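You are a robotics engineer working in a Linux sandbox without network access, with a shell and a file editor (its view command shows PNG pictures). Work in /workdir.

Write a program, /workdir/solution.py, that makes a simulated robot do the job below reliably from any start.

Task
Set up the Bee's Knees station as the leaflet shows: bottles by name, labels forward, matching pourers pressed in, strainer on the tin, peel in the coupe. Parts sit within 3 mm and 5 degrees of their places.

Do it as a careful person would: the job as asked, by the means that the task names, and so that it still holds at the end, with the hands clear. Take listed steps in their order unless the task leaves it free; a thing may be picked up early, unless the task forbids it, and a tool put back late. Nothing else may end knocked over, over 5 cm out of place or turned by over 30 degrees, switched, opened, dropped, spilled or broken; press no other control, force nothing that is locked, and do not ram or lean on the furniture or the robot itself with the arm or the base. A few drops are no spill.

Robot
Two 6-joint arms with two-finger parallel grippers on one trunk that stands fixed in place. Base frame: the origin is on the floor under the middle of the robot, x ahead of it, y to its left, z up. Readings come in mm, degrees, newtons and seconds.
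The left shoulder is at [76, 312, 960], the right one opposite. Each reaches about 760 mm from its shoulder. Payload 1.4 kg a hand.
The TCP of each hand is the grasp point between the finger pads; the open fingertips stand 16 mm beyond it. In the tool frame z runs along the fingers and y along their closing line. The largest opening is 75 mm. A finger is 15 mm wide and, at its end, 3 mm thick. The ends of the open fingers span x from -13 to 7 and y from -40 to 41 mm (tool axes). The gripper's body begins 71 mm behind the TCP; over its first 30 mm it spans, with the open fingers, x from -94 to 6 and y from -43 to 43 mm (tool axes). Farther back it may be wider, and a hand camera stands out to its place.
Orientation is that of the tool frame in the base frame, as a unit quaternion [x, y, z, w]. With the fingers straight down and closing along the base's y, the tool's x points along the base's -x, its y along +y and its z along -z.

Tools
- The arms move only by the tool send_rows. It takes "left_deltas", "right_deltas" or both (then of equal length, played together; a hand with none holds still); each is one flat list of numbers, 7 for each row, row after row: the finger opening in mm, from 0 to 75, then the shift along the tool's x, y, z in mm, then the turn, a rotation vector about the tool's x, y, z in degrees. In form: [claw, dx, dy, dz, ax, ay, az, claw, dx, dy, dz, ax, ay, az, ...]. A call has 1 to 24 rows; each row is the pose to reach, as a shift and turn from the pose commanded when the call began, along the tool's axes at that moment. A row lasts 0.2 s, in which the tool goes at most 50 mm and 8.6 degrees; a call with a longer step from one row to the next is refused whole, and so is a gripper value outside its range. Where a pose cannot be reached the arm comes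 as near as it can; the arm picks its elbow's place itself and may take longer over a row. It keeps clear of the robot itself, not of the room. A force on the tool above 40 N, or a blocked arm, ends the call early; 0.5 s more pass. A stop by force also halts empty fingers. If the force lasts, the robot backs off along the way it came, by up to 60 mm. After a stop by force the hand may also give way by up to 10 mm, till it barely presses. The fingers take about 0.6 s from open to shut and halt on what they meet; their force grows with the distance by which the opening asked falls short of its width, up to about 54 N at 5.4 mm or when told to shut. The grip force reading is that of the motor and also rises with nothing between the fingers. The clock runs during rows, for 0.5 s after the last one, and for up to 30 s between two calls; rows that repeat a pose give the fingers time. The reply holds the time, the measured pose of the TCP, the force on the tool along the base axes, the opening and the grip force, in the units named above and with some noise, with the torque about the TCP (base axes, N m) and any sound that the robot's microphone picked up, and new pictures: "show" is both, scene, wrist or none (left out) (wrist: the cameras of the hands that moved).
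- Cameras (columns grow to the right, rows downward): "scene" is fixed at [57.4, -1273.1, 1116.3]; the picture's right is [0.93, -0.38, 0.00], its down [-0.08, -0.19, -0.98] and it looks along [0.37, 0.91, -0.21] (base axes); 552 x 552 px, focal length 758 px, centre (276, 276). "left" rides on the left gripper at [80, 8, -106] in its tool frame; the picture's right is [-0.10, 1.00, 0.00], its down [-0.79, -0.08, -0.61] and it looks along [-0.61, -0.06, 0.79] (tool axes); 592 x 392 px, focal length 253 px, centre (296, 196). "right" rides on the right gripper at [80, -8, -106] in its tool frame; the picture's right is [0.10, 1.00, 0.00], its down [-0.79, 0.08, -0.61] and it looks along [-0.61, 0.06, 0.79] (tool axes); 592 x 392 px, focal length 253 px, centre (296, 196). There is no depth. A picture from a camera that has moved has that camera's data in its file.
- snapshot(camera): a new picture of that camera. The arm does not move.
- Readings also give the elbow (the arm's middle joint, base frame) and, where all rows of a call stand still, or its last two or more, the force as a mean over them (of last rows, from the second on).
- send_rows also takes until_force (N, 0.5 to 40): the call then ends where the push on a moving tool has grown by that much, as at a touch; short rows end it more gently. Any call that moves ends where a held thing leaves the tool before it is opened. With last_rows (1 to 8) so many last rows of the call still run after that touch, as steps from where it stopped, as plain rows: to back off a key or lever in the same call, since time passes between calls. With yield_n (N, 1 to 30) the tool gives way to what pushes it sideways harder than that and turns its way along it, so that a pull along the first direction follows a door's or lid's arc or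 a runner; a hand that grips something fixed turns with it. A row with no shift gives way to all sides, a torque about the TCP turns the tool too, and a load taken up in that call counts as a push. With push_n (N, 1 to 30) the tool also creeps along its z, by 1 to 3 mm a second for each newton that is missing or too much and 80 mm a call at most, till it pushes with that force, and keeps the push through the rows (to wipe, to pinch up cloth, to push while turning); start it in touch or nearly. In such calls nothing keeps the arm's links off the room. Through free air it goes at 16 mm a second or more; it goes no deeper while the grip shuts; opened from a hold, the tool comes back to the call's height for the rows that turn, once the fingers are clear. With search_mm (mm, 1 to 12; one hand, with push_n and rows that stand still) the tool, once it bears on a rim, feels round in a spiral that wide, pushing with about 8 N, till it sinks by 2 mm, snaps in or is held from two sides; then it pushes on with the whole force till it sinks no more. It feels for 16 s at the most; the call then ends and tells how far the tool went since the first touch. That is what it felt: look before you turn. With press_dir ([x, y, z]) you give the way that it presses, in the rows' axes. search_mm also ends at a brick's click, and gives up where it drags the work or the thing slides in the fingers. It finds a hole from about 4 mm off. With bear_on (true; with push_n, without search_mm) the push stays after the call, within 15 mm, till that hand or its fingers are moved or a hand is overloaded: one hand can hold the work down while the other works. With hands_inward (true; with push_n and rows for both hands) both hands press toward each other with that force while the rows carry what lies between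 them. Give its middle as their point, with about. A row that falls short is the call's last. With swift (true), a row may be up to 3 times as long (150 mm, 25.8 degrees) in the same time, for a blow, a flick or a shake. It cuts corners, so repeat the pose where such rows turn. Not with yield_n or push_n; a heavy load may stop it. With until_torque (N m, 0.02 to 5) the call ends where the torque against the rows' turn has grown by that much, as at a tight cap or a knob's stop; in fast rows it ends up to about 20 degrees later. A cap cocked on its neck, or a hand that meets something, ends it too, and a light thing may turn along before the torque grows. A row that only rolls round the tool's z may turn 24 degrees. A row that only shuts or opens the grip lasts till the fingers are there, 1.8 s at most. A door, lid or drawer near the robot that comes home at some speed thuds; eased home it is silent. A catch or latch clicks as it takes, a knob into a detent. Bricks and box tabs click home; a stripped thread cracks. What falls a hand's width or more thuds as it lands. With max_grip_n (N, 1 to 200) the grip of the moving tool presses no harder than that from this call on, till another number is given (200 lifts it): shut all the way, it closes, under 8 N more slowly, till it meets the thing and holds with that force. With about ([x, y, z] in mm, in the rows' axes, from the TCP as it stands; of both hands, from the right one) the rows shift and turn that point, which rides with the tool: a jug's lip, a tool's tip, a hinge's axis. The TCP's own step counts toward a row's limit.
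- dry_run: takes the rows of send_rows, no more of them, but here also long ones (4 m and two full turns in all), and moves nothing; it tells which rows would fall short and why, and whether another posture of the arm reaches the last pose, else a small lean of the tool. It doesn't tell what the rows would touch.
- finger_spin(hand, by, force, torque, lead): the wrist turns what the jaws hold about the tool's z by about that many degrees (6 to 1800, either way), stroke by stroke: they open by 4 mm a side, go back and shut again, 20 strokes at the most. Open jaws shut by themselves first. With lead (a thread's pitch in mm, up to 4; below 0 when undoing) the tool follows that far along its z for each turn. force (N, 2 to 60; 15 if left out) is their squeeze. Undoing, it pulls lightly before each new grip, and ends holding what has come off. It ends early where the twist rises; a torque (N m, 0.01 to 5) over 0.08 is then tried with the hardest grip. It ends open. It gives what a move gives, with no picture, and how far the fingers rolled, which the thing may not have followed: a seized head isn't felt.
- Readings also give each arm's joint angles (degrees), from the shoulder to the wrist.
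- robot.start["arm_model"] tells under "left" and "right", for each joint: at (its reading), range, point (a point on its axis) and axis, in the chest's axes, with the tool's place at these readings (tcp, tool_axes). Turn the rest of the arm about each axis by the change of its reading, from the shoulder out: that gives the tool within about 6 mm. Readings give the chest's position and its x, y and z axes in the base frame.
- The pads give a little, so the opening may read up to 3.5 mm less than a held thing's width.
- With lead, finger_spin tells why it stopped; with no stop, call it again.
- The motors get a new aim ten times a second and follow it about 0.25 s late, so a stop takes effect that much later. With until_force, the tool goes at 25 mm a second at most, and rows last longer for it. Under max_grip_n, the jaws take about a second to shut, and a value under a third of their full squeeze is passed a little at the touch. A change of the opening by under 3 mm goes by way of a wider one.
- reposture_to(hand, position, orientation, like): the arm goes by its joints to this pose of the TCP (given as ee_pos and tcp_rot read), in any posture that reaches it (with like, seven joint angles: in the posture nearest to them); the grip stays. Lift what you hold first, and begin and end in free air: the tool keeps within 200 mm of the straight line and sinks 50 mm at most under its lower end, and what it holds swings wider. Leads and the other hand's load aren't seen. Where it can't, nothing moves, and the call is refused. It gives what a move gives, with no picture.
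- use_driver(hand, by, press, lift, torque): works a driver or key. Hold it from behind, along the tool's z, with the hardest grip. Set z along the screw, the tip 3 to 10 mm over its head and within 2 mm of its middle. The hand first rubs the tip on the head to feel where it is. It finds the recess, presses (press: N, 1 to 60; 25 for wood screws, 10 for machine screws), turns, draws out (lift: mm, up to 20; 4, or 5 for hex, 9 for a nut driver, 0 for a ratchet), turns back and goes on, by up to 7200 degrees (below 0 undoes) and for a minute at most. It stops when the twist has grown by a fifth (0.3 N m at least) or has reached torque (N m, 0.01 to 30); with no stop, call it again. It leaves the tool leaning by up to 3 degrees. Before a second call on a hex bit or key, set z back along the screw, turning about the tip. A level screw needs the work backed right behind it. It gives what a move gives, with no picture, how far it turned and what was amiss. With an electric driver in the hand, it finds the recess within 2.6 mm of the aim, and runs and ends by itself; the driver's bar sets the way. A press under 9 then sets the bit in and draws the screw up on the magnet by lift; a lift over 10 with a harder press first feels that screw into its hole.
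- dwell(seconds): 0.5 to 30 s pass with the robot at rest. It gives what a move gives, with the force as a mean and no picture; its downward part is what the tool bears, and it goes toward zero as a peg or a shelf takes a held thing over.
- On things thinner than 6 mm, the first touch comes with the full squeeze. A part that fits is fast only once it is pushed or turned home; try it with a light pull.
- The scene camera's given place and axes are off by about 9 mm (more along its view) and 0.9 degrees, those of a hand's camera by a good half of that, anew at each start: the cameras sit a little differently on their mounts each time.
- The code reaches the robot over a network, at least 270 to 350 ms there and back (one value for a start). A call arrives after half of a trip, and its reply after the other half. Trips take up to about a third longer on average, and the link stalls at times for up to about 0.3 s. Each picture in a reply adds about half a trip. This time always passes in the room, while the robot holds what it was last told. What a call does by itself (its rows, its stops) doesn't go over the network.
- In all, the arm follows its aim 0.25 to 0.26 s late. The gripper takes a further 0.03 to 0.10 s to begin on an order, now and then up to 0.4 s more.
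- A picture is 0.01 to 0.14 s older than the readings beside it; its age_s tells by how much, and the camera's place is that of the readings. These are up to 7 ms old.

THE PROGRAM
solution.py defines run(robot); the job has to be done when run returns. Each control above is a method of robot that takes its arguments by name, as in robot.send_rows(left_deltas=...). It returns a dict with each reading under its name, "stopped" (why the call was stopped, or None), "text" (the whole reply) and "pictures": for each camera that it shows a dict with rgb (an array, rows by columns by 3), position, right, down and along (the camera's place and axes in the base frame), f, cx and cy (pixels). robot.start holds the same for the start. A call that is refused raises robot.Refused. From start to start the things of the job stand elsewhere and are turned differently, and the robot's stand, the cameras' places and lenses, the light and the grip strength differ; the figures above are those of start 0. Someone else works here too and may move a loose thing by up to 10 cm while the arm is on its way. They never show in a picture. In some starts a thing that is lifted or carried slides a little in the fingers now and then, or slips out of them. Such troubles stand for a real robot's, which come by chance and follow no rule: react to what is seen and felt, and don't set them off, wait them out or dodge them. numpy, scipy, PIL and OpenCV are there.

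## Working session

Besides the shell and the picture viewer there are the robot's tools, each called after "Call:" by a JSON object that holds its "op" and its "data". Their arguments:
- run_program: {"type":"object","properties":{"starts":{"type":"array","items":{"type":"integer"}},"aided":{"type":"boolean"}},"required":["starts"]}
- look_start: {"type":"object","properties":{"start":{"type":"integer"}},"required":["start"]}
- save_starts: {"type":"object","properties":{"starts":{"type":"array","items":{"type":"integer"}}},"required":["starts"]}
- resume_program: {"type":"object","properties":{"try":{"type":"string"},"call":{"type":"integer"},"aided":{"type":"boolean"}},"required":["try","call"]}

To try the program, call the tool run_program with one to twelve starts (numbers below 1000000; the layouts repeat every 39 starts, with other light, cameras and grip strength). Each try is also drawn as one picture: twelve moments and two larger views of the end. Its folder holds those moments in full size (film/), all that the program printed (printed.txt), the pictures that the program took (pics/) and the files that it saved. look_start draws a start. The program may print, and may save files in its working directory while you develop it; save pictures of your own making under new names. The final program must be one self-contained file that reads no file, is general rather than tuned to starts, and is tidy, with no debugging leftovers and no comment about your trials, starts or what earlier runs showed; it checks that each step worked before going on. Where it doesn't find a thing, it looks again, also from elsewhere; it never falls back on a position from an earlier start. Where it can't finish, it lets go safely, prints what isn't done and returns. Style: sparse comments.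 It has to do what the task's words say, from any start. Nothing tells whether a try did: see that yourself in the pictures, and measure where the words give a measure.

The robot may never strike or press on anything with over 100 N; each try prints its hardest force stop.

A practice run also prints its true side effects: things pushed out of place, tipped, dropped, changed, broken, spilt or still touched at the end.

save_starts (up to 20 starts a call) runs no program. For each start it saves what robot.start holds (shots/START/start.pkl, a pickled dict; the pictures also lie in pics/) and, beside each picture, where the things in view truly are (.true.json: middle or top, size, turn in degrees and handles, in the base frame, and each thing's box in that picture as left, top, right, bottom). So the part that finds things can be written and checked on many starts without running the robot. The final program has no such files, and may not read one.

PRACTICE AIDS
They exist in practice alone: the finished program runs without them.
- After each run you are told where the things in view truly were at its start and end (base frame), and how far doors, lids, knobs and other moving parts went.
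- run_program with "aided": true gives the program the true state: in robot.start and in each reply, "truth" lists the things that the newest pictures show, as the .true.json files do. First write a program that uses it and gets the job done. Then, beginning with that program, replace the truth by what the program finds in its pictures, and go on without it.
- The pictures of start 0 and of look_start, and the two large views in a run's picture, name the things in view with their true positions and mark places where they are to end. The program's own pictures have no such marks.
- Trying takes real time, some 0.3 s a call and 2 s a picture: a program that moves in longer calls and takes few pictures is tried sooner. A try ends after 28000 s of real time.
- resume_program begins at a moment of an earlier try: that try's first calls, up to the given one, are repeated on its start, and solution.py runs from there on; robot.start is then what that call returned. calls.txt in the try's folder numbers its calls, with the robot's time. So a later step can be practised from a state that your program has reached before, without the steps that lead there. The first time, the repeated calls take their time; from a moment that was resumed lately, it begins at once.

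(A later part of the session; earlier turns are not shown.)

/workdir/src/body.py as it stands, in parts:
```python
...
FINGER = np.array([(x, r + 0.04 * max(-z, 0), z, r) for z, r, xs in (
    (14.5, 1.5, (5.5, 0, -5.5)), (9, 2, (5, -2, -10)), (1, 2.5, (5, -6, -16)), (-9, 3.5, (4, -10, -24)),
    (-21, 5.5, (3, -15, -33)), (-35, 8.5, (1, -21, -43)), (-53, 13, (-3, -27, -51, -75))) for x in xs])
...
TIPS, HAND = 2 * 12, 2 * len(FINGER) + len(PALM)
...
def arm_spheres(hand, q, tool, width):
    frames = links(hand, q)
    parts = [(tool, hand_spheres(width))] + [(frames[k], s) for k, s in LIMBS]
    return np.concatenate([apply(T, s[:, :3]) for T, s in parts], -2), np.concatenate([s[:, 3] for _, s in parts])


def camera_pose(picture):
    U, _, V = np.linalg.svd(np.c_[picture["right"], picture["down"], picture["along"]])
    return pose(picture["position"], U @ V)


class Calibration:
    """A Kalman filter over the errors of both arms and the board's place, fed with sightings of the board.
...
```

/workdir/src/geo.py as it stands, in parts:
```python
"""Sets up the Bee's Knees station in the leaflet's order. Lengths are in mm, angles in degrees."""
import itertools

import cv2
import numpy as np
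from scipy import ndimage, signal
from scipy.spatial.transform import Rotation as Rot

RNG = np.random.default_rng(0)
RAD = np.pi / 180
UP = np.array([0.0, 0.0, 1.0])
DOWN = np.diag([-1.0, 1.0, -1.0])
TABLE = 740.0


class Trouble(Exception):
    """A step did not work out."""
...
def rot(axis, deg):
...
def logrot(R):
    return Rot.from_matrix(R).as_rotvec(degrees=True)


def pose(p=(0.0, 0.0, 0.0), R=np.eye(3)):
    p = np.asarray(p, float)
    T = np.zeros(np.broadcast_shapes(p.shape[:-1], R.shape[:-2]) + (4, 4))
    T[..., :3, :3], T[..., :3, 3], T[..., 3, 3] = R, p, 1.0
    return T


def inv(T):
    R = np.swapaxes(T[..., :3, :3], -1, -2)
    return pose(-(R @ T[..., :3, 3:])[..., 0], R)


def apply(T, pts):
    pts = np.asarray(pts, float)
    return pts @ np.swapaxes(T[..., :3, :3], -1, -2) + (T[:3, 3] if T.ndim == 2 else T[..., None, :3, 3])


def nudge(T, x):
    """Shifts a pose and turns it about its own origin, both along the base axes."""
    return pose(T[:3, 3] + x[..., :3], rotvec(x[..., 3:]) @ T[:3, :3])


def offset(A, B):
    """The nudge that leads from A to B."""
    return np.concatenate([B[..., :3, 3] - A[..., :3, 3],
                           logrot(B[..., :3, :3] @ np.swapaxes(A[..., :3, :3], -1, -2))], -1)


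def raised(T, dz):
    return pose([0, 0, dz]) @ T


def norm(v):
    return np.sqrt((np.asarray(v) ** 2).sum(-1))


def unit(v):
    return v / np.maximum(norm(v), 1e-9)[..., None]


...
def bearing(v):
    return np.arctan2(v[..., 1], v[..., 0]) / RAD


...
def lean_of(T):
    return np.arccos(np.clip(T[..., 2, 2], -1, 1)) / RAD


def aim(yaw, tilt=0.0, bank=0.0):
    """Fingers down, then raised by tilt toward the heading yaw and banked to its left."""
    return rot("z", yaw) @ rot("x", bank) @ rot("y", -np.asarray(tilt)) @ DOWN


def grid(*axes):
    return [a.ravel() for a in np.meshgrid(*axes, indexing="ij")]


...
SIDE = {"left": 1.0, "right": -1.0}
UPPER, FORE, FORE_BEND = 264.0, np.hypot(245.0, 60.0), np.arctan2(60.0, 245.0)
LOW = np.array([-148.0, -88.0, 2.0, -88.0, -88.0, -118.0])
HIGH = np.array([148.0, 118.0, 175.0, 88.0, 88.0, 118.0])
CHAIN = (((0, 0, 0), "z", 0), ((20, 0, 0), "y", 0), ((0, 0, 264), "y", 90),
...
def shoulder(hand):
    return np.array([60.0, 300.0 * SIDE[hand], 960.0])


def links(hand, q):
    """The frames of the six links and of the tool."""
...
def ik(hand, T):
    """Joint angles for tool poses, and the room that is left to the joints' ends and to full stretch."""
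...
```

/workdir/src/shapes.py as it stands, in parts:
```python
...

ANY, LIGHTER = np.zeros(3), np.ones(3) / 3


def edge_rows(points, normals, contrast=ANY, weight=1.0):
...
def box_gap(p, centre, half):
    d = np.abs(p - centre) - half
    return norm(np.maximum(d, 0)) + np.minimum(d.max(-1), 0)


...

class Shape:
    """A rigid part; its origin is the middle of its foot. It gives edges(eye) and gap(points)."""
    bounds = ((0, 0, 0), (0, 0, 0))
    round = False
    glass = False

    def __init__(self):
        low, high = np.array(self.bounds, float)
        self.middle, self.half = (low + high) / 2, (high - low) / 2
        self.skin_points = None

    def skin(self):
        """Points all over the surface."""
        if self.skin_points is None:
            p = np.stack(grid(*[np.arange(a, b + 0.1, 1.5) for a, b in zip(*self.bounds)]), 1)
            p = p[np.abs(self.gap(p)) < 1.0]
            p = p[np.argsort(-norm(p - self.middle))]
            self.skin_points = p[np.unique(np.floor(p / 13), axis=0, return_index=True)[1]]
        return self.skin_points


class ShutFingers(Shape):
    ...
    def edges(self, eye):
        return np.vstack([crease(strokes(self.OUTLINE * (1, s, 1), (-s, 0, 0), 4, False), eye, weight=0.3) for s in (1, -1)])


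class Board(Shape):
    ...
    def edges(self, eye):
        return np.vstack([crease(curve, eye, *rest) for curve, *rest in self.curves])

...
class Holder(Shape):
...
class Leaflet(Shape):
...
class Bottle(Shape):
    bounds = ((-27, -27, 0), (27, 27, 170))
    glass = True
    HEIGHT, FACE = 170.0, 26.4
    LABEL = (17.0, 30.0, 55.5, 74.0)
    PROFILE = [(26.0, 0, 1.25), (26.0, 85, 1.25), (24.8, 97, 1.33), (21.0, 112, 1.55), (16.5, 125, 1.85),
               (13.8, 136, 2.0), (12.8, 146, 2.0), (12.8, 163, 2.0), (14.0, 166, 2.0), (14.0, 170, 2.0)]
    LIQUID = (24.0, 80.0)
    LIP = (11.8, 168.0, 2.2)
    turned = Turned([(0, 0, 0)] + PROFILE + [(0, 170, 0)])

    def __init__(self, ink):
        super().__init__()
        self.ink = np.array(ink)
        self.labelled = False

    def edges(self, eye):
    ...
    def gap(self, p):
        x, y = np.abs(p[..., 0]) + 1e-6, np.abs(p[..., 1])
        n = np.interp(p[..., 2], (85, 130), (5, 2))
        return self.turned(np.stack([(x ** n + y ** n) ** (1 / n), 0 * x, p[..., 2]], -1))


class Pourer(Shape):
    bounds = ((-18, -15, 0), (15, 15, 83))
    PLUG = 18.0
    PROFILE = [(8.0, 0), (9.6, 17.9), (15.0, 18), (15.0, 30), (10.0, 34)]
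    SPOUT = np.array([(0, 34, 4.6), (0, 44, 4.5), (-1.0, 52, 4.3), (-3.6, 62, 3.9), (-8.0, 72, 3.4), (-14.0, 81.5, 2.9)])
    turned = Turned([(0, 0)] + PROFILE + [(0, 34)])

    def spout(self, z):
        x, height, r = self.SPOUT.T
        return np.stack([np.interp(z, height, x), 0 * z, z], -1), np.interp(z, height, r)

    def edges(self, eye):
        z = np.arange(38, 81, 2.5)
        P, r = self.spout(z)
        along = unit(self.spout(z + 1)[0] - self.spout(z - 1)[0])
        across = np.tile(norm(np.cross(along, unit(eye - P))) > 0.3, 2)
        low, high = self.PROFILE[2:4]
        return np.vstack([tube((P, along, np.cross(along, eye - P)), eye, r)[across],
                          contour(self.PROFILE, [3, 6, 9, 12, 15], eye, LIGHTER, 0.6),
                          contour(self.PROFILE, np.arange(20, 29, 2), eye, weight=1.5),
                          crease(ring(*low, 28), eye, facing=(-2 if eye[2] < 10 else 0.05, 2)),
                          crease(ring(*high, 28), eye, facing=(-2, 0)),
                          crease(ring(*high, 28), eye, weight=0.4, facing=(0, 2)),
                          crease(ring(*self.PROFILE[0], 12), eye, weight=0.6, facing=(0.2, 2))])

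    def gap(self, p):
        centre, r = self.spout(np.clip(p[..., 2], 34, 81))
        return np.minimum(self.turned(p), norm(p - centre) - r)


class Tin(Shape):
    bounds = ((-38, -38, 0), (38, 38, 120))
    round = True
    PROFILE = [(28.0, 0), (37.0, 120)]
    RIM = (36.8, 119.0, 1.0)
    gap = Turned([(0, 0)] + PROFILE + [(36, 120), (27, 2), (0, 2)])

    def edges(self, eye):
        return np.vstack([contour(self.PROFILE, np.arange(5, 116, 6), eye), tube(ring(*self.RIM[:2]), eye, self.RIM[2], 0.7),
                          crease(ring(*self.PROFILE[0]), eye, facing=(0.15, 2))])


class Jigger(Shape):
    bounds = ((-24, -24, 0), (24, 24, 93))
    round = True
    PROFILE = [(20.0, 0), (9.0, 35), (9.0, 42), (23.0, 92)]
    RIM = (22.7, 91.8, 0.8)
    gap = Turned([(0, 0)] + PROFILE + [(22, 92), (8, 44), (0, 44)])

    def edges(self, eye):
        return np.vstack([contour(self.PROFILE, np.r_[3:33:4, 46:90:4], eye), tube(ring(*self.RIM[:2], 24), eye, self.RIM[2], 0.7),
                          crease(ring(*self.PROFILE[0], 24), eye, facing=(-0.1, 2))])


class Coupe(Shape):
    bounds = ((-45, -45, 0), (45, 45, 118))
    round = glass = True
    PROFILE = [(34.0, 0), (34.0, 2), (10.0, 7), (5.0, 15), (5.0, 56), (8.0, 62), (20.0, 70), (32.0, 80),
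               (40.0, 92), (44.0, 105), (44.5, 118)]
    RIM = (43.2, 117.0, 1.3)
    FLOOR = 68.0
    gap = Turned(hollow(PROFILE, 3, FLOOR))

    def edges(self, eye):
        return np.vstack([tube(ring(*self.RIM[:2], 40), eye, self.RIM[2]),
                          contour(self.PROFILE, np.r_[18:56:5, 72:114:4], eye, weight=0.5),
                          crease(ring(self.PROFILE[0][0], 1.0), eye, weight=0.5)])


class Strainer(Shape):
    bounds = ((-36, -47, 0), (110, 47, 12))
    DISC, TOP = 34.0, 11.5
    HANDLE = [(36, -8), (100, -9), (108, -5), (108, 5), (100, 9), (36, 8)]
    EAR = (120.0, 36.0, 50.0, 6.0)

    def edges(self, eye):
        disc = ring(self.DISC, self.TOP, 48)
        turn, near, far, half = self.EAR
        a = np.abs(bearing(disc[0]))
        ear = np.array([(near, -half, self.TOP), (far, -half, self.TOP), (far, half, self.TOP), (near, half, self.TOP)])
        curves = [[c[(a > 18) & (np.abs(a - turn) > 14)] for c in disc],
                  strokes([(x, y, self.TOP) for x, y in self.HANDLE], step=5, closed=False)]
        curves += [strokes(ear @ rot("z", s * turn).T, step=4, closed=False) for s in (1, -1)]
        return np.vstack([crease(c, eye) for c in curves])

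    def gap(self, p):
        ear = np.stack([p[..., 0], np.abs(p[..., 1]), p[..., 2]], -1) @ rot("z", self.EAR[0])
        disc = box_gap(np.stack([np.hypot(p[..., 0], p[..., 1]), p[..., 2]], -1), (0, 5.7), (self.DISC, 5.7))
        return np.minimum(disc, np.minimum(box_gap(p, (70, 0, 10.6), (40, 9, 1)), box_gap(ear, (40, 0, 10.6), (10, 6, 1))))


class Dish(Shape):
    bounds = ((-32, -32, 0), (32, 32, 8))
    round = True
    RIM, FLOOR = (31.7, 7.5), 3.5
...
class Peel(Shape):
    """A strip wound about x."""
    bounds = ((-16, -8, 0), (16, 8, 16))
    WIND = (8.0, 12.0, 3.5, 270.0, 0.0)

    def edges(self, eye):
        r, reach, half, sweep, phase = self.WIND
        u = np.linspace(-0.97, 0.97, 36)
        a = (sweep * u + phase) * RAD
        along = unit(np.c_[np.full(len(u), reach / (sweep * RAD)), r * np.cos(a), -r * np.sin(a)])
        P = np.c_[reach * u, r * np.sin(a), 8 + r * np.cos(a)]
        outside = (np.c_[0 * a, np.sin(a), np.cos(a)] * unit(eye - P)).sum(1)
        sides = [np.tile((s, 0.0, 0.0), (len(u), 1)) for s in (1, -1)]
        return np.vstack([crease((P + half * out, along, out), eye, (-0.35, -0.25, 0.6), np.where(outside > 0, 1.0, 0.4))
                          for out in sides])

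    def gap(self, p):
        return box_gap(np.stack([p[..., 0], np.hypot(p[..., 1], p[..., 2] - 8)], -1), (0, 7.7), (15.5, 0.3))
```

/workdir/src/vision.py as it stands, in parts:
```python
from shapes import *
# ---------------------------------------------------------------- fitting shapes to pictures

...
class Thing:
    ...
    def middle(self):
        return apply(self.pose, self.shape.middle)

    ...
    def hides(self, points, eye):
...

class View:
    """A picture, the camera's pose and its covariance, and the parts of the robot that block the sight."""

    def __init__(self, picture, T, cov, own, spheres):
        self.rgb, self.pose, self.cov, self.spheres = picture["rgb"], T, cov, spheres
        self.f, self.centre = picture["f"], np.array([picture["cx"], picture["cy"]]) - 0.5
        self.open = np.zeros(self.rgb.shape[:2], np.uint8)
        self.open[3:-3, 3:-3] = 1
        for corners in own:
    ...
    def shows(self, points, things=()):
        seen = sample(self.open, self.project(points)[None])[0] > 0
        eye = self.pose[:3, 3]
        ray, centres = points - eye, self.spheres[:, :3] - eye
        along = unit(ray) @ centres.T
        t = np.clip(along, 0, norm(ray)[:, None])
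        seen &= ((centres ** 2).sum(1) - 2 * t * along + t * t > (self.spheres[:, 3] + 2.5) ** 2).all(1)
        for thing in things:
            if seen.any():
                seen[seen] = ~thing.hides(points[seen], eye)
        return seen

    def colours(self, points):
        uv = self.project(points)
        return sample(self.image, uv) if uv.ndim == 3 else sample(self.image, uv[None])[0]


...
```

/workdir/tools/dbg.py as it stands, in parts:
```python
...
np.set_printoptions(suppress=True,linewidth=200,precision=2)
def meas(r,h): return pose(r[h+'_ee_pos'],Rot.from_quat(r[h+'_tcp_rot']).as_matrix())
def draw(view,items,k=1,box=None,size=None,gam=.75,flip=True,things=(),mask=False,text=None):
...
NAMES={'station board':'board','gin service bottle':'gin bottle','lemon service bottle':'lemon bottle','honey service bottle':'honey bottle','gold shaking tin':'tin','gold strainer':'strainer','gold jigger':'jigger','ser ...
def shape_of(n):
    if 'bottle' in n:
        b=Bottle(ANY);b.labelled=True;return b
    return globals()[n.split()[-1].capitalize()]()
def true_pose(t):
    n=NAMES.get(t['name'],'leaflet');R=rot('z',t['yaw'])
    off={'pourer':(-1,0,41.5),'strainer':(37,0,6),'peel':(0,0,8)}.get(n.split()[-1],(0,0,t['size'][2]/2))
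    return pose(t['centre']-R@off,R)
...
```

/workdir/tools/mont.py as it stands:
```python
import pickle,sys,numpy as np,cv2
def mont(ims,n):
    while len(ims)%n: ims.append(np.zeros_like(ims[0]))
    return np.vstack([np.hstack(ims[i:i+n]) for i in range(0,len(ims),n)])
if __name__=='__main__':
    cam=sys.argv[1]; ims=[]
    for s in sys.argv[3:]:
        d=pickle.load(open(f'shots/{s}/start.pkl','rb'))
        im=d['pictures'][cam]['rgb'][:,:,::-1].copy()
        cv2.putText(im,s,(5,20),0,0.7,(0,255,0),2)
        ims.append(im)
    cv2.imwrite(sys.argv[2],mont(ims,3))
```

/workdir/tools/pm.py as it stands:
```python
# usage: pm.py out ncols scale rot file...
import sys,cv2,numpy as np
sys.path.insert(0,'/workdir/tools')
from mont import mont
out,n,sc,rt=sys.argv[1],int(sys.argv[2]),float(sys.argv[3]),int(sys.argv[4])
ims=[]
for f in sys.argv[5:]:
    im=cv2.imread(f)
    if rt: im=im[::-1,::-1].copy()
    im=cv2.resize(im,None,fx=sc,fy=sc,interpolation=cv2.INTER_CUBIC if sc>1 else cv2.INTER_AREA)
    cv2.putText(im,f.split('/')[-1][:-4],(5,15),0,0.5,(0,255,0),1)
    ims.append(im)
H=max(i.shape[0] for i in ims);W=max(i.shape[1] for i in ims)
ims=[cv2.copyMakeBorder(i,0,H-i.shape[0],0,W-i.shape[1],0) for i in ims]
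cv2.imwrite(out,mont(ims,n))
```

```bash
cd /workdir; df -h . | tail -1; cat > src/arm.py <<'E'
from body import *
# ---------------------------------------------------------------- driving an arm


def to_chart(q):
    """Joint angles with the wrist's replaced by heading, bank and tilt: lines in these keep a load upright."""
    wrist = np.stack([q[..., 1:4].sum(-1) - 180, q[..., 4], q[..., 5]], -1)
    return np.concatenate([q[..., :3], Rot.from_euler("YXZ", wrist, True).as_euler("ZXY", True)], -1)


def from_chart(u):
    q = np.concatenate([u[..., :3], Rot.from_euler("ZXY", u[..., 3:], True).as_euler("YXZ", True)], -1)
    q[..., 3] += 180 - q[..., 1] - q[..., 2]
    return q


class Arm:
    """Poses given to and taken from an arm are true ones; joint angles are as the motors read them."""
    STIFFNESS = np.array([80.0, 80.0, 80.0, 40.0, 10.0, 10.0]) * RAD

    def __init__(self, robot, hand, calibration):
        self.robot, self.hand, self.calibration = robot, hand, calibration
        self.command = self.reading(robot.start)
        self.given_mount = inv(self.command) @ camera_pose(robot.start["pictures"][hand])
        self.q = ik(hand, self.command)[0]
        self.width, self.claw = robot.start[hand + "_grip_width"], 75.0
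        self.lag, self.play, self.adrift = np.zeros(6), 0.0, False
        self.held, self.hold, self.load = None, None, 0.0
        self.target = self.tool()

    def reading(self, reply):
        return pose(reply[self.hand + "_ee_pos"], Rot.from_quat(reply[self.hand + "_tcp_rot"]).as_matrix())

    def read(self, reply):
        q = ik(self.hand, self.reading(reply))[0]
        self.play = np.clip(self.play + (q[0] - self.q[0]) / 0.11, -1, 1)
        self.q, self.width = q, reply[self.hand + "_grip_width"]

    def tool(self, q=None):
        return self.calibration.tool(self.hand, self.q if q is None else q, self.play, self.load)

    def mount(self):
        return self.given_mount @ self.calibration.mount(self.hand)

    def solve(self, T, passes=3):
        q, room = ik(self.hand, T)
        for _ in range(passes):
            q, room = ik(self.hand, links(self.hand, q)[-1] @ inv(self.tool(q)) @ T)
        return q, room

    def spheres(self):
        return np.column_stack(arm_spheres(self.hand, self.q, self.tool(), self.width))

    def give(self, q, point, force):
        """How far the joints must be told to go beyond q for a point of the tool to push with a force."""
        p = (links(self.hand, q + 0.01 * np.eye(7, 6, -1))[-1] @ np.append(point, 1.0))[:, :3]
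        return (p[1:] - p[0]) @ force * 0.1 / RAD / self.STIFFNESS

    def send(self, path, **options):
        centre = apply(self.hold, self.held.shape.middle) if self.held else np.zeros(3)
        path = [q + self.give(q, centre, 9.81 * self.load * UP) for q in path] if self.load else path
        poses = links(self.hand, np.array(path))[-1]
        steps = inv(self.command) @ poses
        rows = np.c_[np.full(len(steps), self.claw), steps[:, :3, 3], logrot(steps[:, :3, :3])]
        try:
            reply = self.robot.send_rows(**{self.hand + "_deltas": rows.ravel().tolist()}, **options)
        except self.robot.Refused as refusal:
            raise Trouble(f"a move was refused: {refusal}") from None
        self.read(reply)
        self.command = poses[-1]
        if self.held:
            self.held.pose = self.tool() @ self.hold
        fault = reply["stopped"] or next((key for key in reply if "out of reach" in key), None)
        if fault:
            self.command, self.target, self.lag, self.adrift = self.reading(reply), self.tool(), np.zeros(6), True
            raise Trouble(f"the {self.hand} arm stopped: {fault}")

    def travel(self, nodes):
        """Goes through free air, from node to node of a route."""
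        if self.adrift:
            try:
                self.read(self.robot.reposture_to(hand=self.hand, position=self.command[:3, 3].tolist(),
                                                  orientation=Rot.from_matrix(self.command[:3, :3]).as_quat().tolist()))
                self.adrift = False
            except self.robot.Refused:
                pass
        shift, turn = (24.0, 6.0) if self.held else (38.0, 7.5)
        for a, b in zip(nodes, nodes[1:]):
            poses = links(self.hand, from_chart(np.linspace(a, b, 31)))[-1]
            steps = offset(poses[:-1], poses[1:])
            done = np.r_[0, np.maximum(norm(steps[:, :3]) / shift, norm(steps[:, 3:]) / turn).cumsum()]
            ends = np.linspace(0, done[-1], int(done[-1] / 20) + 2)
            for begin, end in zip(ends, ends[1:]):
                rows = np.arange(int(end - begin) + 4) + 1
                speed = np.minimum(np.minimum(rows, rows[::-1]) / 4, 1)
                share = np.interp(begin + (end - begin) * speed.cumsum() / speed.sum(), done, np.linspace(0, 1, 31))
                self.send(from_chart(a + np.outer(share, b - a)))
        self.lag, self.target = np.zeros(6), self.tool(from_chart(nodes[-1]))

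    def step(self, T, learn=(1, 1, 1, 1, 1, 1), point=(0, 0, 0), push=0.0):
        """Goes straight to T and learns how the soft joints lag; returns how far a point of the tool is from its aim."""
        way = offset(self.target, T)
        rows = int(max(norm(way[:3]) / 10, norm(way[3:]) / 3)) + 1
        q, room = self.solve(nudge(self.target, np.outer(np.arange(1, rows + 1) / rows, way)))
        if room[-1] < -1:
            raise Trouble(f"the {self.hand} arm cannot reach")
        self.send(q + self.lag + self.give(q[-1], point, -push * UP))
        self.target, tool = T, self.tool()
        miss = offset(tool @ pose(point), T @ pose(point))
        wanted = self.solve(nudge(tool @ pose(point), miss * learn) @ inv(pose(point)))[0]
        self.lag = np.clip(self.lag + 0.7 * (wanted - self.q), -2.0, 2.0)
        note("   step", T[:3, 3], "miss", miss, "lag", self.lag, "push", push, FORCE.get(self.hand))
        return miss

    def glide(self, T, within=0.7, point=(0, 0, 0)):
        for _ in range(7):
            miss = self.step(T, point=point)
            if norm(miss * (1, 1, 0.5, 0.7, 0.7, 0.4)) < within:
                return
        if norm(miss[:3]) > within + 3:
            raise Trouble(f"the {self.hand} hand is held up")

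    def set_claw(self, opening, **options):
        self.claw = opening
        rows = [float(opening), 0, 0, 0, 0, 0, 0] * 3
        self.read(self.robot.send_rows(**{self.hand + "_deltas": rows}, **options))

    def snapshot(self):
        reply = self.robot.snapshot(camera=self.hand)
        self.read(reply)
        picture = reply["pictures"][self.hand]
        return picture, (self.hand, self.q, self.play, self.load, inv(self.reading(reply)) @ camera_pose(picture))
E
cat > src/scene.py <<'E'
from arm import *
# ---------------------------------------------------------------- planning

FAR = 40.0
TURNS = pose(R=rot("z", np.arange(0, 360, 10)))


def backed(T, distance):
    """A grasp drawn back, half upward and half along the fingers."""
    return pose(distance * unit(UP - T[..., :3, 2])) @ T


class Scene:
    """The things on the table as far as they are known, and where the arms can go among them."""
    TRUNK = ((-40, 0, 500), (165, 400, 510))
    SPAN = 640.0

    def __init__(self, arms, things):
        self.arms, self.things = arms, {thing.name: thing for thing in things}
        self.floor = TABLE + Bottle.HEIGHT

    def other(self, arm):
        return next(a for a in self.arms if a is not arm)

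    def known(self, *but):
        return [t for t in self.things.values() if t.pose is not None and t not in but]

    def gaps(self, points, radii, things):
        gap = points[..., 2] - self.floor
        board, flat = self.things["board"].pose, points.reshape(-1, 3)
        if board is not None:
            aside = np.abs((points - board[:3, 3]) @ board[:3, 0])
            gap = np.minimum(gap, np.maximum(self.SPAN - aside, points[..., 2] - TABLE - 200))
        if self.things["leaflet"].pose is None:
            gap = np.minimum(gap, np.maximum(520 - points[..., 0], points[..., 2] - TABLE - Leaflet.bounds[1][2]))
        low, high = flat.min(0), flat.max(0)
        for thing in things:
            if box_gap(thing.middle(), (low + high) / 2, (high - low) / 2) < norm(thing.shape.half) + FAR + np.max(radii):
                gap = np.minimum(gap, thing.gap(points, FAR + radii))
        return np.minimum(gap - radii, FAR)

    def clearance(self, arm, q, tool, width, things, carrying=False):
        """The centres and radii of the arm's spheres and of its load's, and the room around each."""
        points, radii = arm_spheres(arm.hand, q, tool, width)
        outer = np.arange(len(radii)) < HAND + 5
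        if carrying:
            skin = apply(tool @ arm.hold, arm.held.shape.skin())
            n = skin.shape[-2]
            points, radii, outer = np.concatenate([points, skin], -2), np.r_[radii, [2.0] * n], np.r_[outer, [True] * n]
        trunk = np.where(outer, box_gap(points, *self.TRUNK) - radii + 10, FAR)
        return points, radii, np.minimum(self.gaps(points, radii, things), trunk)

    def room_to_move(self, arm, q, width):
        points, radii, gap = self.clearance(arm, q, arm.tool(q), width, self.known(arm.held), arm.held is not None)
        other = self.other(arm).spheres()[2 * len(FINGER):]
        apart = distance.cdist(points.reshape(-1, 3), other[:, :3]) - other[:, 3]
        return points, np.minimum(gap, apart.min(1).reshape(gap.shape) - radii - 15)

    def route(self, arm, goal):
        """Nodes of a free way to the joint angles goal; edges are tried as the shortest way needs them."""
        ends, width = np.array([arm.q, goal]), arm.width if arm.held else arm.claw
        end_points, end_gaps = self.room_to_move(arm, ends, width)
        low, high = np.minimum(LOW + 1, ends.min(0) - 0.1), np.maximum(HIGH - 1, ends.max(0) + 0.1)
        a, b = to_chart(ends)

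        def free(u, margin):
            q = from_chart(u)
            points, gap = self.room_to_move(arm, q, width)
            needed = (end_gaps[:, None] - 2 + margin / 120 * norm(points - end_points[:, None])).min(0)
            return (gap >= np.minimum(needed, margin)).all(1) & ((q > low) & (q < high)).all(1)

        for margin, n in ((24, 0), (24, 150), (16, 300), (9, 400)):
            wrist = 0 if arm.held else 15
            extra = a + np.outer(RNG.uniform(-0.5, 1.5, n).clip(0, 1), b - a)
            extra += RNG.normal((0, -18, -8, 0, 0, 0), (18, 16, 20, 20, wrist, wrist), (n, 6)) * RNG.uniform(0.2, 1.3, (n, 1))
            nodes = np.vstack([a, b, extra[free(extra, margin)][:70] if n else extra])
            tips = links(arm.hand, from_chart(nodes))[-1][:, :3, 3]
            length = distance.cdist(tips, tips) + 2 * distance.cdist(nodes[:, 3:], nodes[:, 3:])
            cost, tried = length + 60, set()
            while len(tried) < 250:
                before = csgraph.dijkstra(cost, indices=1, return_predecessors=True)[1]
                if before[0] < 0:
                    break
                way = [0]
                while way[-1] != 1:
                    way.append(before[way[-1]])
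                for i, j in zip(way, way[1:]):
                    if (i, j) not in tried:
                        tried.add((i, j))
                        if not free(np.linspace(nodes[i], nodes[j], int(length[i, j] / 14) + 3), margin).all():
                            cost[i, j] = cost[j, i] = np.inf
                            break
                else:
                    note("  route", arm.hand, margin, len(way), len(tried))
                    return nodes[way]
        raise Trouble(f"the {arm.hand} arm has no free way")

    def vantage(self, arm, points, reach, dislike, ignore=()):
        """Joint angles, best first, from which the hand's camera sees the points from about that far."""
        n, centre = 4000, points.mean(0)
        heading = bearing(centre - shoulder(arm.hand)) + RNG.uniform(-110, 110, n)
        R = aim(heading, RNG.uniform(-30, 70, n), RNG.normal(0, 22, n))
        far = RNG.uniform(0, 0.9, n)
        ray = unit(np.c_[RNG.uniform(-0.65, 0.65, n), RNG.uniform(-0.55, -0.15, n), np.ones(n)])
        T = pose(centre, R) @ pose(-apply(arm.mount(), ray * reach * np.exp(far)[:, None]))
        q, room = arm.solve(T, 1)
        cameras = T @ arm.mount()
        cost = far + dislike(unit(cameras[:, :3, 3] - centre), q) + np.abs(q - arm.q).max(1) / 600
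        order = [i for i in np.argsort(cost) if room[i] > 3][:500]
        if order:
            order = np.array(order)[self.room_to_move(arm, q[order], 0.0)[1].min(1) > 25][:30]
        if not len(order):
            raise Trouble(f"the {arm.hand} camera has no place to look from")
        things, spheres = self.known(*ignore), self.other(arm).spheres()
        for i in order:
            x, y, z = apply(inv(cameras[i]), points).T
            framed = (np.abs(x) < 1.1 * z) & (y > -0.74 * z) & (y < np.minimum(np.abs(x) - 0.15 * z, 0.4 * z))
            cost[i] += 2.5 * (1 - (framed & in_sight(points, cameras[i, :3, 3], spheres, things)).mean())
        return q[order[np.argsort(cost[order])]]

    def ease(self, arm, thing, T, opening):
        """The cost of taking or leaving a thing with the tool at poses T; infinite where that cannot be done."""
        cost, things = np.zeros(len(T)), self.known(thing)
        cost[(T[:, 2, 2] > 0.1) | (ik(arm.hand, T)[1] < -6)] = np.inf
        shape = thing.shape
        for k, poses in enumerate((T, backed(T, shape.approach), raised(T, shape.lift), backed(T, shape.approach / 3))):
            alive = np.flatnonzero(cost < np.inf)
            if len(alive):
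                q, room = arm.solve(poses[alive], 1)
                gap = self.clearance(arm, q, poses[alive], opening, things)[2]
                gap = np.minimum(np.minimum(gap[:, :TIPS].min(1) + 8.5, gap[:, TIPS:2 * len(FINGER)].min(1) + 4),
                                 gap[:, 2 * len(FINGER):].min(1))
                cost[alive] += np.where((room > 3) & (gap > 8), 1.5 * np.exp(-gap.clip(0) / 8) + 0.7 * np.exp(-room.clip(0) / 6), np.inf)
        return cost

    def grasp_costs(self, thing, places):
        """The cost of each arm's each grasp for the thing at each of some places."""
        columns = []
        for grasps, opening, _, _ in thing.shape.grasps():
            T = (places[:, None] @ grasps).reshape(-1, 4, 4)
            key = np.round(T.reshape(-1, 16) @ np.sin(np.arange(1.0, 17) ** 2), 6)
            _, first, again = np.unique(key, return_index=True, return_inverse=True)
            columns.append([self.ease(arm, thing, T[first], opening)[again].reshape(len(places), -1) for arm in self.arms])
        return np.concatenate(columns, 2).swapaxes(0, 1).reshape(len(places), -1)

    def free_spots(self, thing):
        """Places on the table, among the things that stand on it, where a thing can be set down."""
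        feet = np.vstack([apply(t.pose, t.shape.skin())[:, :2] for t in self.known()] + [self.outline])
        self.outline = cv2.convexHull(feet.astype(np.float32))[:, 0]
        low, high = self.outline.min(0), self.outline.max(0)
        spots = np.column_stack(grid(np.arange(low[0], high[0], 20), np.arange(low[1], high[1], 20), TABLE + 5))
        inside = np.array([cv2.pointPolygonTest(self.outline, (float(x), float(y)), True) for x, y, _ in spots])
        room = np.min([t.gap(spots, 0) for t in self.known(thing)], 0) - thing.shape.half[1]
        room = np.minimum(np.minimum(room, inside + 10), 60) - norm(spots[:, :2] - (400, 0)) / 40
        kept = []
        for i in np.argsort(-room)[:(room > 10).sum()]:
            if all(norm(spots[i] - other) > 70 for other in kept):
                kept.append(spots[i])
        return [pose(spot - 5 * UP) for spot in kept[:30]]

    def stops(self, thing):
        """Groups of poses, with a cost, at which a thing can wait for another grasp."""
        spots = [(T, 0.0) for T in self.free_spots(thing)]
        holder, others = self.things["holder"], self.known(thing)
        if isinstance(thing.shape, Pourer):
            spots = [(T, 6.0) for T, _ in spots]
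            if holder.pose is not None:
                spots += [(holder.pose @ pose([0, y, Holder.SEAT]), 0.0) for y in Holder.HOLES]
                others.remove(holder)
        for spot, cost in spots:
            places = spot @ TURNS
            skin = apply(places, thing.shape.skin())
            places = places[np.min([t.gap(skin, FAR).min(1) for t in others], 0) > 12]
            if len(places):
                yield places, cost

    def next_move(self, thing, goals, shunned):
        """The arm, the grasp and the place of the first of at most three moves that bring a thing to a goal."""
        own = np.tile(np.concatenate([cost for _, _, _, cost in thing.shape.grasps()]), 2)
        start = self.grasp_costs(thing, thing.pose[None])[0] + own + shunned
        places, table = goals, self.grasp_costs(thing, goals)
        stops = list(self.stops(thing)) if (start + table).min() > 5 else []
        if stops:
            between, end = np.vstack([p for p, _ in stops]), table
            there = np.vstack([self.grasp_costs(thing, p) + cost / 2 for p, cost in stops])
            a, b, via = thing.pose[:3, 3], goals[0, :3, 3], between[:, :3, 3]
            toll = 4 + (norm(via - a) + norm(via - b) - norm(a - b) + 0.3 * norm(via - b)) / 400
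            for _ in range(2):
                table = np.vstack([end, there + ((there + own + table.min(0)).min(1) + toll)[:, None]])
            places = np.vstack([goals, between])
        place, choice = np.unravel_index((start + table).argmin(), table.shape)
        note(" plan", thing.name, "cost", (start + table)[place, choice], start[choice], table[place, choice])
        if (start + table)[place, choice] == np.inf:
            raise Trouble(f"no grasp takes the {thing.name} to its place")
        grasps = [(G, opening, width) for family, opening, width, _ in thing.shape.grasps() for G in family]
        return self.arms[choice // len(grasps)], grasps[choice % len(grasps)], places[place], place < len(goals), choice
E
python - <<'E'
s=open('src/geo.py').read()
s=s.replace("import itertools\n\n","").replace("from scipy import ndimage, signal\n","from scipy import ndimage\nfrom scipy.sparse import csgraph\nfrom scipy.spatial import distance\n")
s=s.replace('TABLE = 740.0\n','TABLE = 740.0\nfrom devnote import *\n')
s=s.replace("LOW = np.array([-148.0, -88.0, 2.0,","LOW = np.array([-148.0, -88.0, 22.0,").replace("118.0, 175.0","118.0, 162.0")
open('src/geo.py','w').write(s)
open('src/devnote.py','w').write('''import numpy as _np
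_np.set_printoptions(suppress=True,linewidth=200,precision=1)
FORCE={}
OUT=[None]
def note(*a):
    if OUT[0]: print(*[round(float(x),2) if isinstance(x,(float,_np.floating)) else x for x in a],file=OUT[0],flush=True)
''')
s=open('src/vision.py').read()
a=s.index("        eye = self.pose[:3, 3]\n        ray, centres");b=s.index("    def colours")
s=s[:a]+'''        if seen.any():
            seen[seen] = in_sight(points[seen], self.pose[:3, 3], self.spheres, things)
        return seen

'''+s[b:]
s=s.replace('''class View:''','''def in_sight(points, eye, spheres, things):
    ray, centres = points - eye, spheres[:, :3] - eye
    length, ray = norm(ray)[:, None], unit(ray)

    def passes(centres, radii):
        along = ray @ centres.T
        t = np.clip(along, 0, length)
        return (centres ** 2).sum(1) - 2 * t * along + t * t > radii ** 2

    seen = passes(centres, spheres[:, 3] + 2.5).all(1)
    for thing in things:
        near = seen & ~passes(thing.middle()[None] - eye, norm(thing.shape.half))[:, 0]
        if near.any():
            seen[near] = ~thing.hides(points[near], eye)
    return seen


class View:''')
open('src/vision.py','w').write(s)
s=open('src/scene.py').read()
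s=s.replace("        self.floor = TABLE + Bottle.HEIGHT\n","        self.floor, self.outline = TABLE + Bottle.HEIGHT, np.zeros((0, 2))\n").replace("for k, poses in enumerate((T, backed(T, shape.approach), raised(T, shape.lift), backed(T, shape.approach / 3))):","for poses in (T, backed(T, shape.approach), raised(T, shape.lift), backed(T, shape.approach / 3)):")
open('src/scene.py','w').write(s)

s=open('src/shapes.py').read()
s=s.replace('''class Shape:
    """A rigid part; its origin is the middle of its foot. It gives edges(eye) and gap(points)."""
    bounds = ((0, 0, 0), (0, 0, 0))
    round = False
    glass = False
''','''def pinches(heading, tilt, lowest, x=0.0, aside=0.0, bank=0.0, pad=(0, 0, 9)):
    """Tool poses with the pads over (x, 0), or aside of it along the closing line, and the fingertips that low."""
    R = aim(heading, tilt, bank)
    T = pose(np.c_[x - aside * np.sin(heading * RAD), aside * np.cos(heading * RAD), 0 * heading], R) @ inv(pose(pad))
    T[:, 2, 3] += lowest - apply(T, [(7, 0, 16), (-7, 0, 16)])[..., 2].min(1)
    return T


class Shape:
    """A rigid part whose origin is the middle of its foot.

    It gives edges(eye), gap(points) and grasps(): families of (tool poses, opening, width held, costs)."""
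    bounds = ((0, 0, 0), (0, 0, 0))
    round = False
    mass, squeeze = 0.0, 200
    approach, lift, depth = 60.0, 32.0, 14.0
''')
s=s.replace("ANY, LIGHTER = np.zeros(3), np.ones(3) / 3\n","ANY, LIGHTER = np.zeros(3), np.ones(3) / 3\nAROUND = np.arange(0.0, 360, 10)\n")
s=s.replace("    glass = True\n","    mass = 0.3\n").replace("    round = glass = True\n","    round = True\n    mass, squeeze = 0.12, 25\n")
s=s.replace("(13.8, 136, 2.0), (12.8, 146, 2.0), (12.8, 163, 2.0), (14.0, 166, 2.0), (14.0, 170, 2.0)]","(14.5, 136, 2.0), (14.0, 146, 2.0), (14.0, 165, 2.0), (15.3, 167, 2.0), (15.3, 170, 2.0)]").replace("LIP = (11.8, 168.0, 2.2)","LIP = (13.5, 168.5, 1.7)")
s=s.replace('''0 * x, p[..., 2]], -1))
''','''0 * x, p[..., 2]], -1))

    def grasps(self):
        heading, tilt = grid(AROUND, (0, 15, 30, 45, 55, 65, 75, 85))
        return [(pinches(heading, tilt, 138, pad=(-4, 0, 4)), 60, 28, np.abs(tilt - 45) / 90)]
''')
s=s.replace('''norm(p - centre) - r)
''','''norm(p - centre) - r)

    def grasps(self):
        heading, tilt = grid(AROUND, (0, 15, 30, 40, 50, 60, 70))
        on_spout = (np.abs(np.sin(heading * RAD)) > 0.8) & (tilt < 45)
        return [(pinches(heading, tilt, self.PLUG + 2), 52, 30, np.abs(tilt - 35) / 90 + on_spout)]
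''').replace("    PLUG = 18.0\n","    approach, lift, depth = 80.0, 34.0, 18.0\n    PLUG = 18.0\n")
s=s.replace('''facing=(0.15, 2))])


class Jigger''','''facing=(0.15, 2))])

    def grasps(self):
        heading, tilt, side = grid(AROUND, (0, 15, 30, 45), (1, -1))
        rim = pinches(heading, tilt, 102, aside=36 * side, bank=-4.3 * side), 26, 1.5, 0.3 + tilt / 90
        heading, tilt = grid(AROUND, (58, 65, 72))
        return [rim, (pinches(heading, tilt, 58), 75, 66, 0.5 + 0 * tilt)]


class Jigger''').replace("    PROFILE = [(28.0, 0), (37.0, 120)]","    mass = 0.12\n    PROFILE = [(28.0, 0), (37.0, 120)]")
s=s.replace('''facing=(-0.1, 2))])
''','''facing=(-0.1, 2))])

    def grasps(self):
        heading, tilt = grid(AROUND, (0, 15, 30, 45, 55, 65))
        return [(pinches(heading, tilt, 80, pad=(-2, 0, 6)), 70, 46, np.abs(tilt - 25) / 90)]
''').replace("    PROFILE = [(20.0, 0), (9.0, 35)","    mass = 0.06\n    PROFILE = [(20.0, 0), (9.0, 35)")
s=s.replace('''1.0), eye, weight=0.5)])
''','''1.0), eye, weight=0.5)])

    def grasps(self):
        heading, tilt, side = grid(AROUND, (0, 15, 30, 45, 55), (1, -1))
        return [(pinches(heading, tilt, 105, aside=43 * side), 24, 3, np.abs(tilt - 15) / 60)]
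''')
s=s.replace('''(10, 6, 1))))
''','''(10, 6, 1))))

    def grasps(self):
        heading, tilt, x = grid((0.0, 180.0), (-30, -15, 0, 15, 30, 45), (56, 70))
        return [(pinches(heading, tilt, 3.5, x), 38, 17, np.abs(tilt - 10) / 60 + (x - 56) / 30)]
''').replace("    DISC, TOP = 34.0, 11.5\n","    mass, depth = 0.04, 10.0\n    DISC, TOP = 34.0, 11.5\n")
s=s.replace("    WIND = (","    squeeze = 4\n    approach, lift, depth = 80.0, 70.0, 0.0\n    WIND = (")
s+='''
    def grasps(self):
        heading, tilt = grid((0.0, 180.0), (-15, 0, 10, 20, 30, 40))
        return [(pinches(heading, tilt, 3.0), 28, 16, np.abs(tilt - 15) / 60),
                (pinches(heading + 90, tilt, 3.0), 42, 31, 1.5 + np.abs(tilt - 15) / 60)]
'''
open('src/shapes.py','w').write(s)
E
cat > tools/simplan.py <<'E'
# offline: plan every transfer of each layout from the truth
import sys,json;sys.path.insert(0,'/workdir/tools')
from dbg import *
from scene import *
class R: pass
def layout(s):
    th={}
    for c in ['scene','left','right']:
        for t in json.load(open(f'/workdir/shots/{s}/pics/000_{c}.true.json'))['things']:
            n=NAMES.get(t['name']) or ('leaflet' if t['name']=='station leaflet' else None)
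            if n: th[n]=Thing(n,shape_of(n),true_pose(t))
    if 'leaflet' not in th: th['leaflet']=Thing('leaflet',Leaflet(),th['board'].pose@pose([0,225,0]))
    if 'peel' in th: th['dish']=Thing('dish',Dish(),pose([*th['peel'].pose[:2,3],TABLE]))
    return th
def goals(th):
    B=th['board'].pose;g={}
    for n,x in zip(('gin','lemon','honey'),Board.COLUMNS): g[n+' bottle']=(B@pose([x,56,10]))[None]
    for n,x in zip(('green','yellow','orange'),Board.COLUMNS): g[n+' pourer']=(B@pose([x,56,162]))[None]
    g['tin']=B@pose([-95,-50,10])@TURNS;g['strainer']=(B@pose([-95,-50,120],rot('z',180)))[None]
    g['jigger']=B@pose([0,-50,10])@TURNS;g['coupe']=B@pose([95,-50,10])@TURNS;g['peel']=B@pose([95,-50,82])@TURNS[::18]
    return g
if __name__=='__main__':
  for s in map(int,sys.argv[1:]):
    r=R();r.start=pickle.load(open(f'/workdir/shots/{s}/start.pkl','rb'));cal=Calibration();th=layout(s)
    sc=Scene([Arm(r,h,cal) for h in SIDE],th.values());sc.floor=TABLE;sc.free_spots(th['board']);o=[];t0=time.time()
    for n,g in goals(th).items():
        if n not in th: continue
        w=n[:2]+n.split()[-1][0]*(' ' in n)+':'
        for k in range(5):
            try: arm,(G,op,wd),P,fin,ch=sc.next_move(th[n],g,0)
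            except Trouble as e: w+='FAIL';break
            w+=arm.hand[0].upper()+'%d'%round(180-lean_of(G));th[n].pose=P
            if fin: break
        o.append(w)
    print(s,round(time.time()-t0),' '.join(o),flush=True)
E
export OMP_NUM_THREADS=1 OPENBLAS_NUM_THREADS=1; (python tools/simplan.py $(seq 0 2 38) > /tmp/a 2>&1 &  python tools/simplan.py $(seq 1 2 38) > /tmp/b 2>&1; wait); cat /tmp/a /tmp/b | sort -n
```

```text
/dev/vda        252G  2.3G   79G   3% /
                                ~~~~~~~~~~~~^^^^^^^^^^^
                                ~~~~~~~~~~~~^^^^^^^^^^^
                     ~~~~~~~~~~~^^^^^^^^^^
                     ~~~~~~~~~~~^^^^^^^^^^
            ~~~~^^^^^^^^^^^^^^^^^^^
            ~~~~^^^^^^^^^^^^^^^^^^^
    holder, others = self.things["holder"], self.known(thing)
    holder, others = self.things["holder"], self.known(thing)
    stops = list(self.stops(thing)) if (start + table).min() > 5 else []
    stops = list(self.stops(thing)) if (start + table).min() > 5 else []
    try: arm,(G,op,wd),P,fin,ch=sc.next_move(th[n],g,0)
    try: arm,(G,op,wd),P,fin,ch=sc.next_move(th[n],g,0)
  File "/workdir/src/scene.py", line 164, in stops
  File "/workdir/src/scene.py", line 164, in stops
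  File "/workdir/src/scene.py", line 182, in next_move
  File "/workdir/src/scene.py", line 182, in next_move
  File "/workdir/tools/simplan.py", line 30, in <module>
  File "/workdir/tools/simplan.py", line 30, in <module>
0 3 gib:L45 leb:L45L45 hob:L45R45 grp:R50 yep:R40 orp:R40 ti:R58 st:R15R30 ji:L30 co:L30 pe:R20
KeyError: 'holder'
KeyError: 'holder'
Traceback (most recent call last):
Traceback (most recent call last):
1 3 gib:L75 leb:L55 hob:R45 yep:R30R40 orp:R40 ti:R58 st:R15R30 ji:L30 co:L45 pe:R20
3 4 gib:L45 leb:L45 hob:L45L45 grp:R40 yep:L30R30 orp:R40 ti:R16 st:R0R30 ji:L15 co:L15 pe:R20
5 4 gib:L55 leb:L45R45 hob:L45R55 grp:R40 yep:R40 orp:FAIL ti:R58 st:R0R30 ji:R45 co:L45 pe:R20
```

```bash
cd /workdir; sed -i "s/^    if 'peel' in th: th\['dish'\]/    if 'holder' not in th: th['holder']=Thing('holder',Holder(),raised(th['green pourer'].pose,-6) if 'green pourer' in th else None)\n&/" tools/simplan.py
export OMP_NUM_THREADS=1 OPENBLAS_NUM_THREADS=1; (python tools/simplan.py $(seq 0 2 38) > /tmp/a 2>&1 &  python tools/simplan.py $(seq 1 2 38) > /tmp/b 2>&1; wait); cat /tmp/a /tmp/b | sort -n; python tools/pm.py v/a.png 3 1 1 $(ls runs/006_start5/pics/*left.png | sed -n '2,4p') $(ls runs/006_start36/pics/*left.png | sed -n '2,4p')
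```

```text
0 4 gib:L45 leb:L45L45 hob:L45R45 grp:R50 yep:R40 orp:R40 ti:R58 st:R15R30 ji:L30 co:L30 pe:R20
1 4 gib:L75 leb:L55 hob:R45 yep:R30R40 orp:R40 ti:R58 st:R15R30 ji:L30 co:L45 pe:R20
2 3 leb:L45 hob:R65 grp:R50 yep:R30R50 orp:R40 ti:R58 st:R15L45 ji:L15 co:L30 pe:R20
3 5 gib:L45 leb:L45 hob:L45L45 grp:R40 yep:L30R30 orp:R40 ti:R16 st:R0R30 ji:L15 co:L15 pe:R20
4 5 gib:L45 leb:L45L45 hob:L45L45 grp:R40 yep:L40 orp:R30 ti:R4 st:R15R30 ji:L15 co:L15 pe:R20
5 4 gib:L55 leb:L45R45 hob:L45R55 grp:R40 yep:R40 orp:FAIL ti:R58 st:R0R30 ji:R45 co:L45 pe:R20
6 3 gib:L30 leb:L45 hob:L45 grp:R50 yep:L40 orp:R40 ti:R58 st:R15L45 ji:L15 co:L15 pe:R20
7 2 gib:L45 leb:L45 hob:L55 grp:R50 yep:L50 orp:R40 ti:R58 st:R15R45 ji:L15 co:L30 pe:R20
8 4 gib:L45 leb:L15 hob:R45 grp:L40 yep:L40R30 orp:R30 ti:R4 st:R15R30 ji:L30 co:L15 pe:R20
9 4 gib:L30 leb:R45 hob:R45 grp:R40 yep:L40 orp:R40 ti:R4 st:R15R15 ji:L15 co:L15 pe:R20
10 2 gib:L45 leb:L45 hob:L45 grp:R40 yep:R30 orp:FAIL ti:R4 st:R0R30 ji:L15 co:L15 pe:R20
11 2 gib:L55 leb:L45L45 hob:L45R45 grp:R50 yep:R50 orp:R40 ti:R58 st:R30L15 ji:L45 co:L30 pe:R20
12 1 gib:L85L55 leb:L45 hob:L65 grp:R50 yep:R40 orp:R40 ti:R58 st:R15R15R45 ji:L30 co:L30 pe:R20
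13 2 gib:L45 leb:L45 hob:L45R45 grp:R40 yep:R30 orp:R40 ti:R4 st:R15R15 ji:L30 co:L45 pe:R20
14 2 gib:L45 leb:L55 hob:L45 grp:R40 yep:R15 orp:R40R30 ti:R58 st:R15R15 ji:L15 co:L30 pe:R20
15 3 gib:L45 leb:L55 hob:L45L45 grp:R50 yep:R40 orp:FAIL ti:R58 st:R15L45 ji:L30 co:L30 pe:R20
16 1 gib:L45 leb:L65 hob:R45 grp:R50 yep:R40 orp:R40 ti:R58 st:R15L15 ji:L30 co:L45 pe:R20
17 2 gib:L55L45 leb:L45 hob:L45L45 grp:R50 yep:L40 orp:R40 ti:R58 st:R15R45 ji:L15 co:L30 pe:R20
18 2 gib:FAIL leb:L45L45 hob:L45 grp:L40 yep:L40 orp:R50 ti:R58 st:R15L30 ji:L65 co:L15 pe:R20
19 2 gib:L45 leb:L45 hob:L45 grp:L50 yep:L40R40 orp:FAIL ti:R58 st:R45 ji:L30 co:L15
20 1 gib:L65 leb:L75 hob:R45 grp:R40 yep:R50 orp:R50 ti:R58 st:R15R30 ji:L30 co:L45 pe:R20
21 1 gib:FAIL leb:L45L45 hob:L45R55 grp:R40 yep:R30 orp:R40 ti:R4 st:R15R30 ji:L15 co:L30 pe:R20
22 2 gib:L45L45 leb:L45 hob:L45 grp:R40 yep:L40 orp:FAIL ti:R4 st:R0R30 ji:R30 co:L30 pe:R20
23 1 gib:L45 leb:L15 hob:L45 grp:R40 orp:R40 ti:R4 st:R0R30 ji:L15 co:L15
24 1 gib:L45 leb:L45 hob:R45 grp:R40 yep:R30 orp:R40 ti:R4 st:R15R15 ji:L30 co:L45 pe:R20
25 2 gib:L45 leb:L45 hob:L45 grp:R50 yep:R15R40 orp:R40R40 ti:R58 st:R15L45 ji:L30 co:L30 pe:R20
26 3 gib:L45 leb:L45 hob:R45 grp:R40 yep:R0R30 orp:FAIL ti:R58 st:R15R15 ji:L15 co:L30 pe:R20
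27 2 gib:L45 leb:L45L45 hob:R45 grp:R40 yep:R30R40 orp:R40 ti:R58 st:R15R30 ji:L30 co:L45
28 2 gib:L45 leb:L45 hob:L45 grp:R50 yep:R30 orp:R40 ti:R58 st:R15L45 ji:L30 co:L15 pe:R20
29 1 gib:L45 leb:L45 hob:L45 grp:R30 yep:L40 orp:R30 ti:R4 st:R30 ji:L15 co:L15 pe:R20
30 3 gib:L45L45 leb:L55 hob:R45 grp:R40 yep:R30 orp:FAIL ti:R4 st:R15R30 ji:L15 co:L30 pe:R20
31 2 gib:L45 leb:L45 hob:L45 grp:R50 yep:L40 orp:R40R40 ti:R58 st:R15R30 ji:L15 co:L30 pe:R20
32 2 gib:L45 leb:L45 hob:L65 grp:R40 yep:R40 orp:R40 ti:R30 st:R15R15 ji:L15 co:L30 pe:R20
33 3 gib:L45 leb:L45 hob:L55 grp:R40 yep:L40R30 orp:R40 ti:R30 st:R0R15 ji:L15 co:L15 pe:R20
34 3 gib:L45 leb:L45L45 hob:L45 grp:R50 yep:L40 orp:R40 ti:R58 st:R15R30 ji:L55 co:L15 pe:R20
35 3 gib:L45 leb:L45L45 hob:R45 grp:R40 yep:R30 orp:R40 ti:R58 st:R15R30 ji:L30 co:L45 pe:R20
36 1 gib:L45 leb:L45 hob:L45 grp:R50 yep:L50 orp:R40 ti:R58 st:R15L45 ji:L15 co:L15 pe:R20
37 2 gib:L45 leb:L45 hob:L45 grp:R40 yep:L40 orp:R30 ti:R4 st:R15R15 ji:L15 co:L30 pe:R20
38 1 gib:L55 leb:L65 hob:L45R45 grp:R50 yep:R40 orp:R40 ti:R58 st:R15R30 ji:L30 co:L45 pe:R20
```

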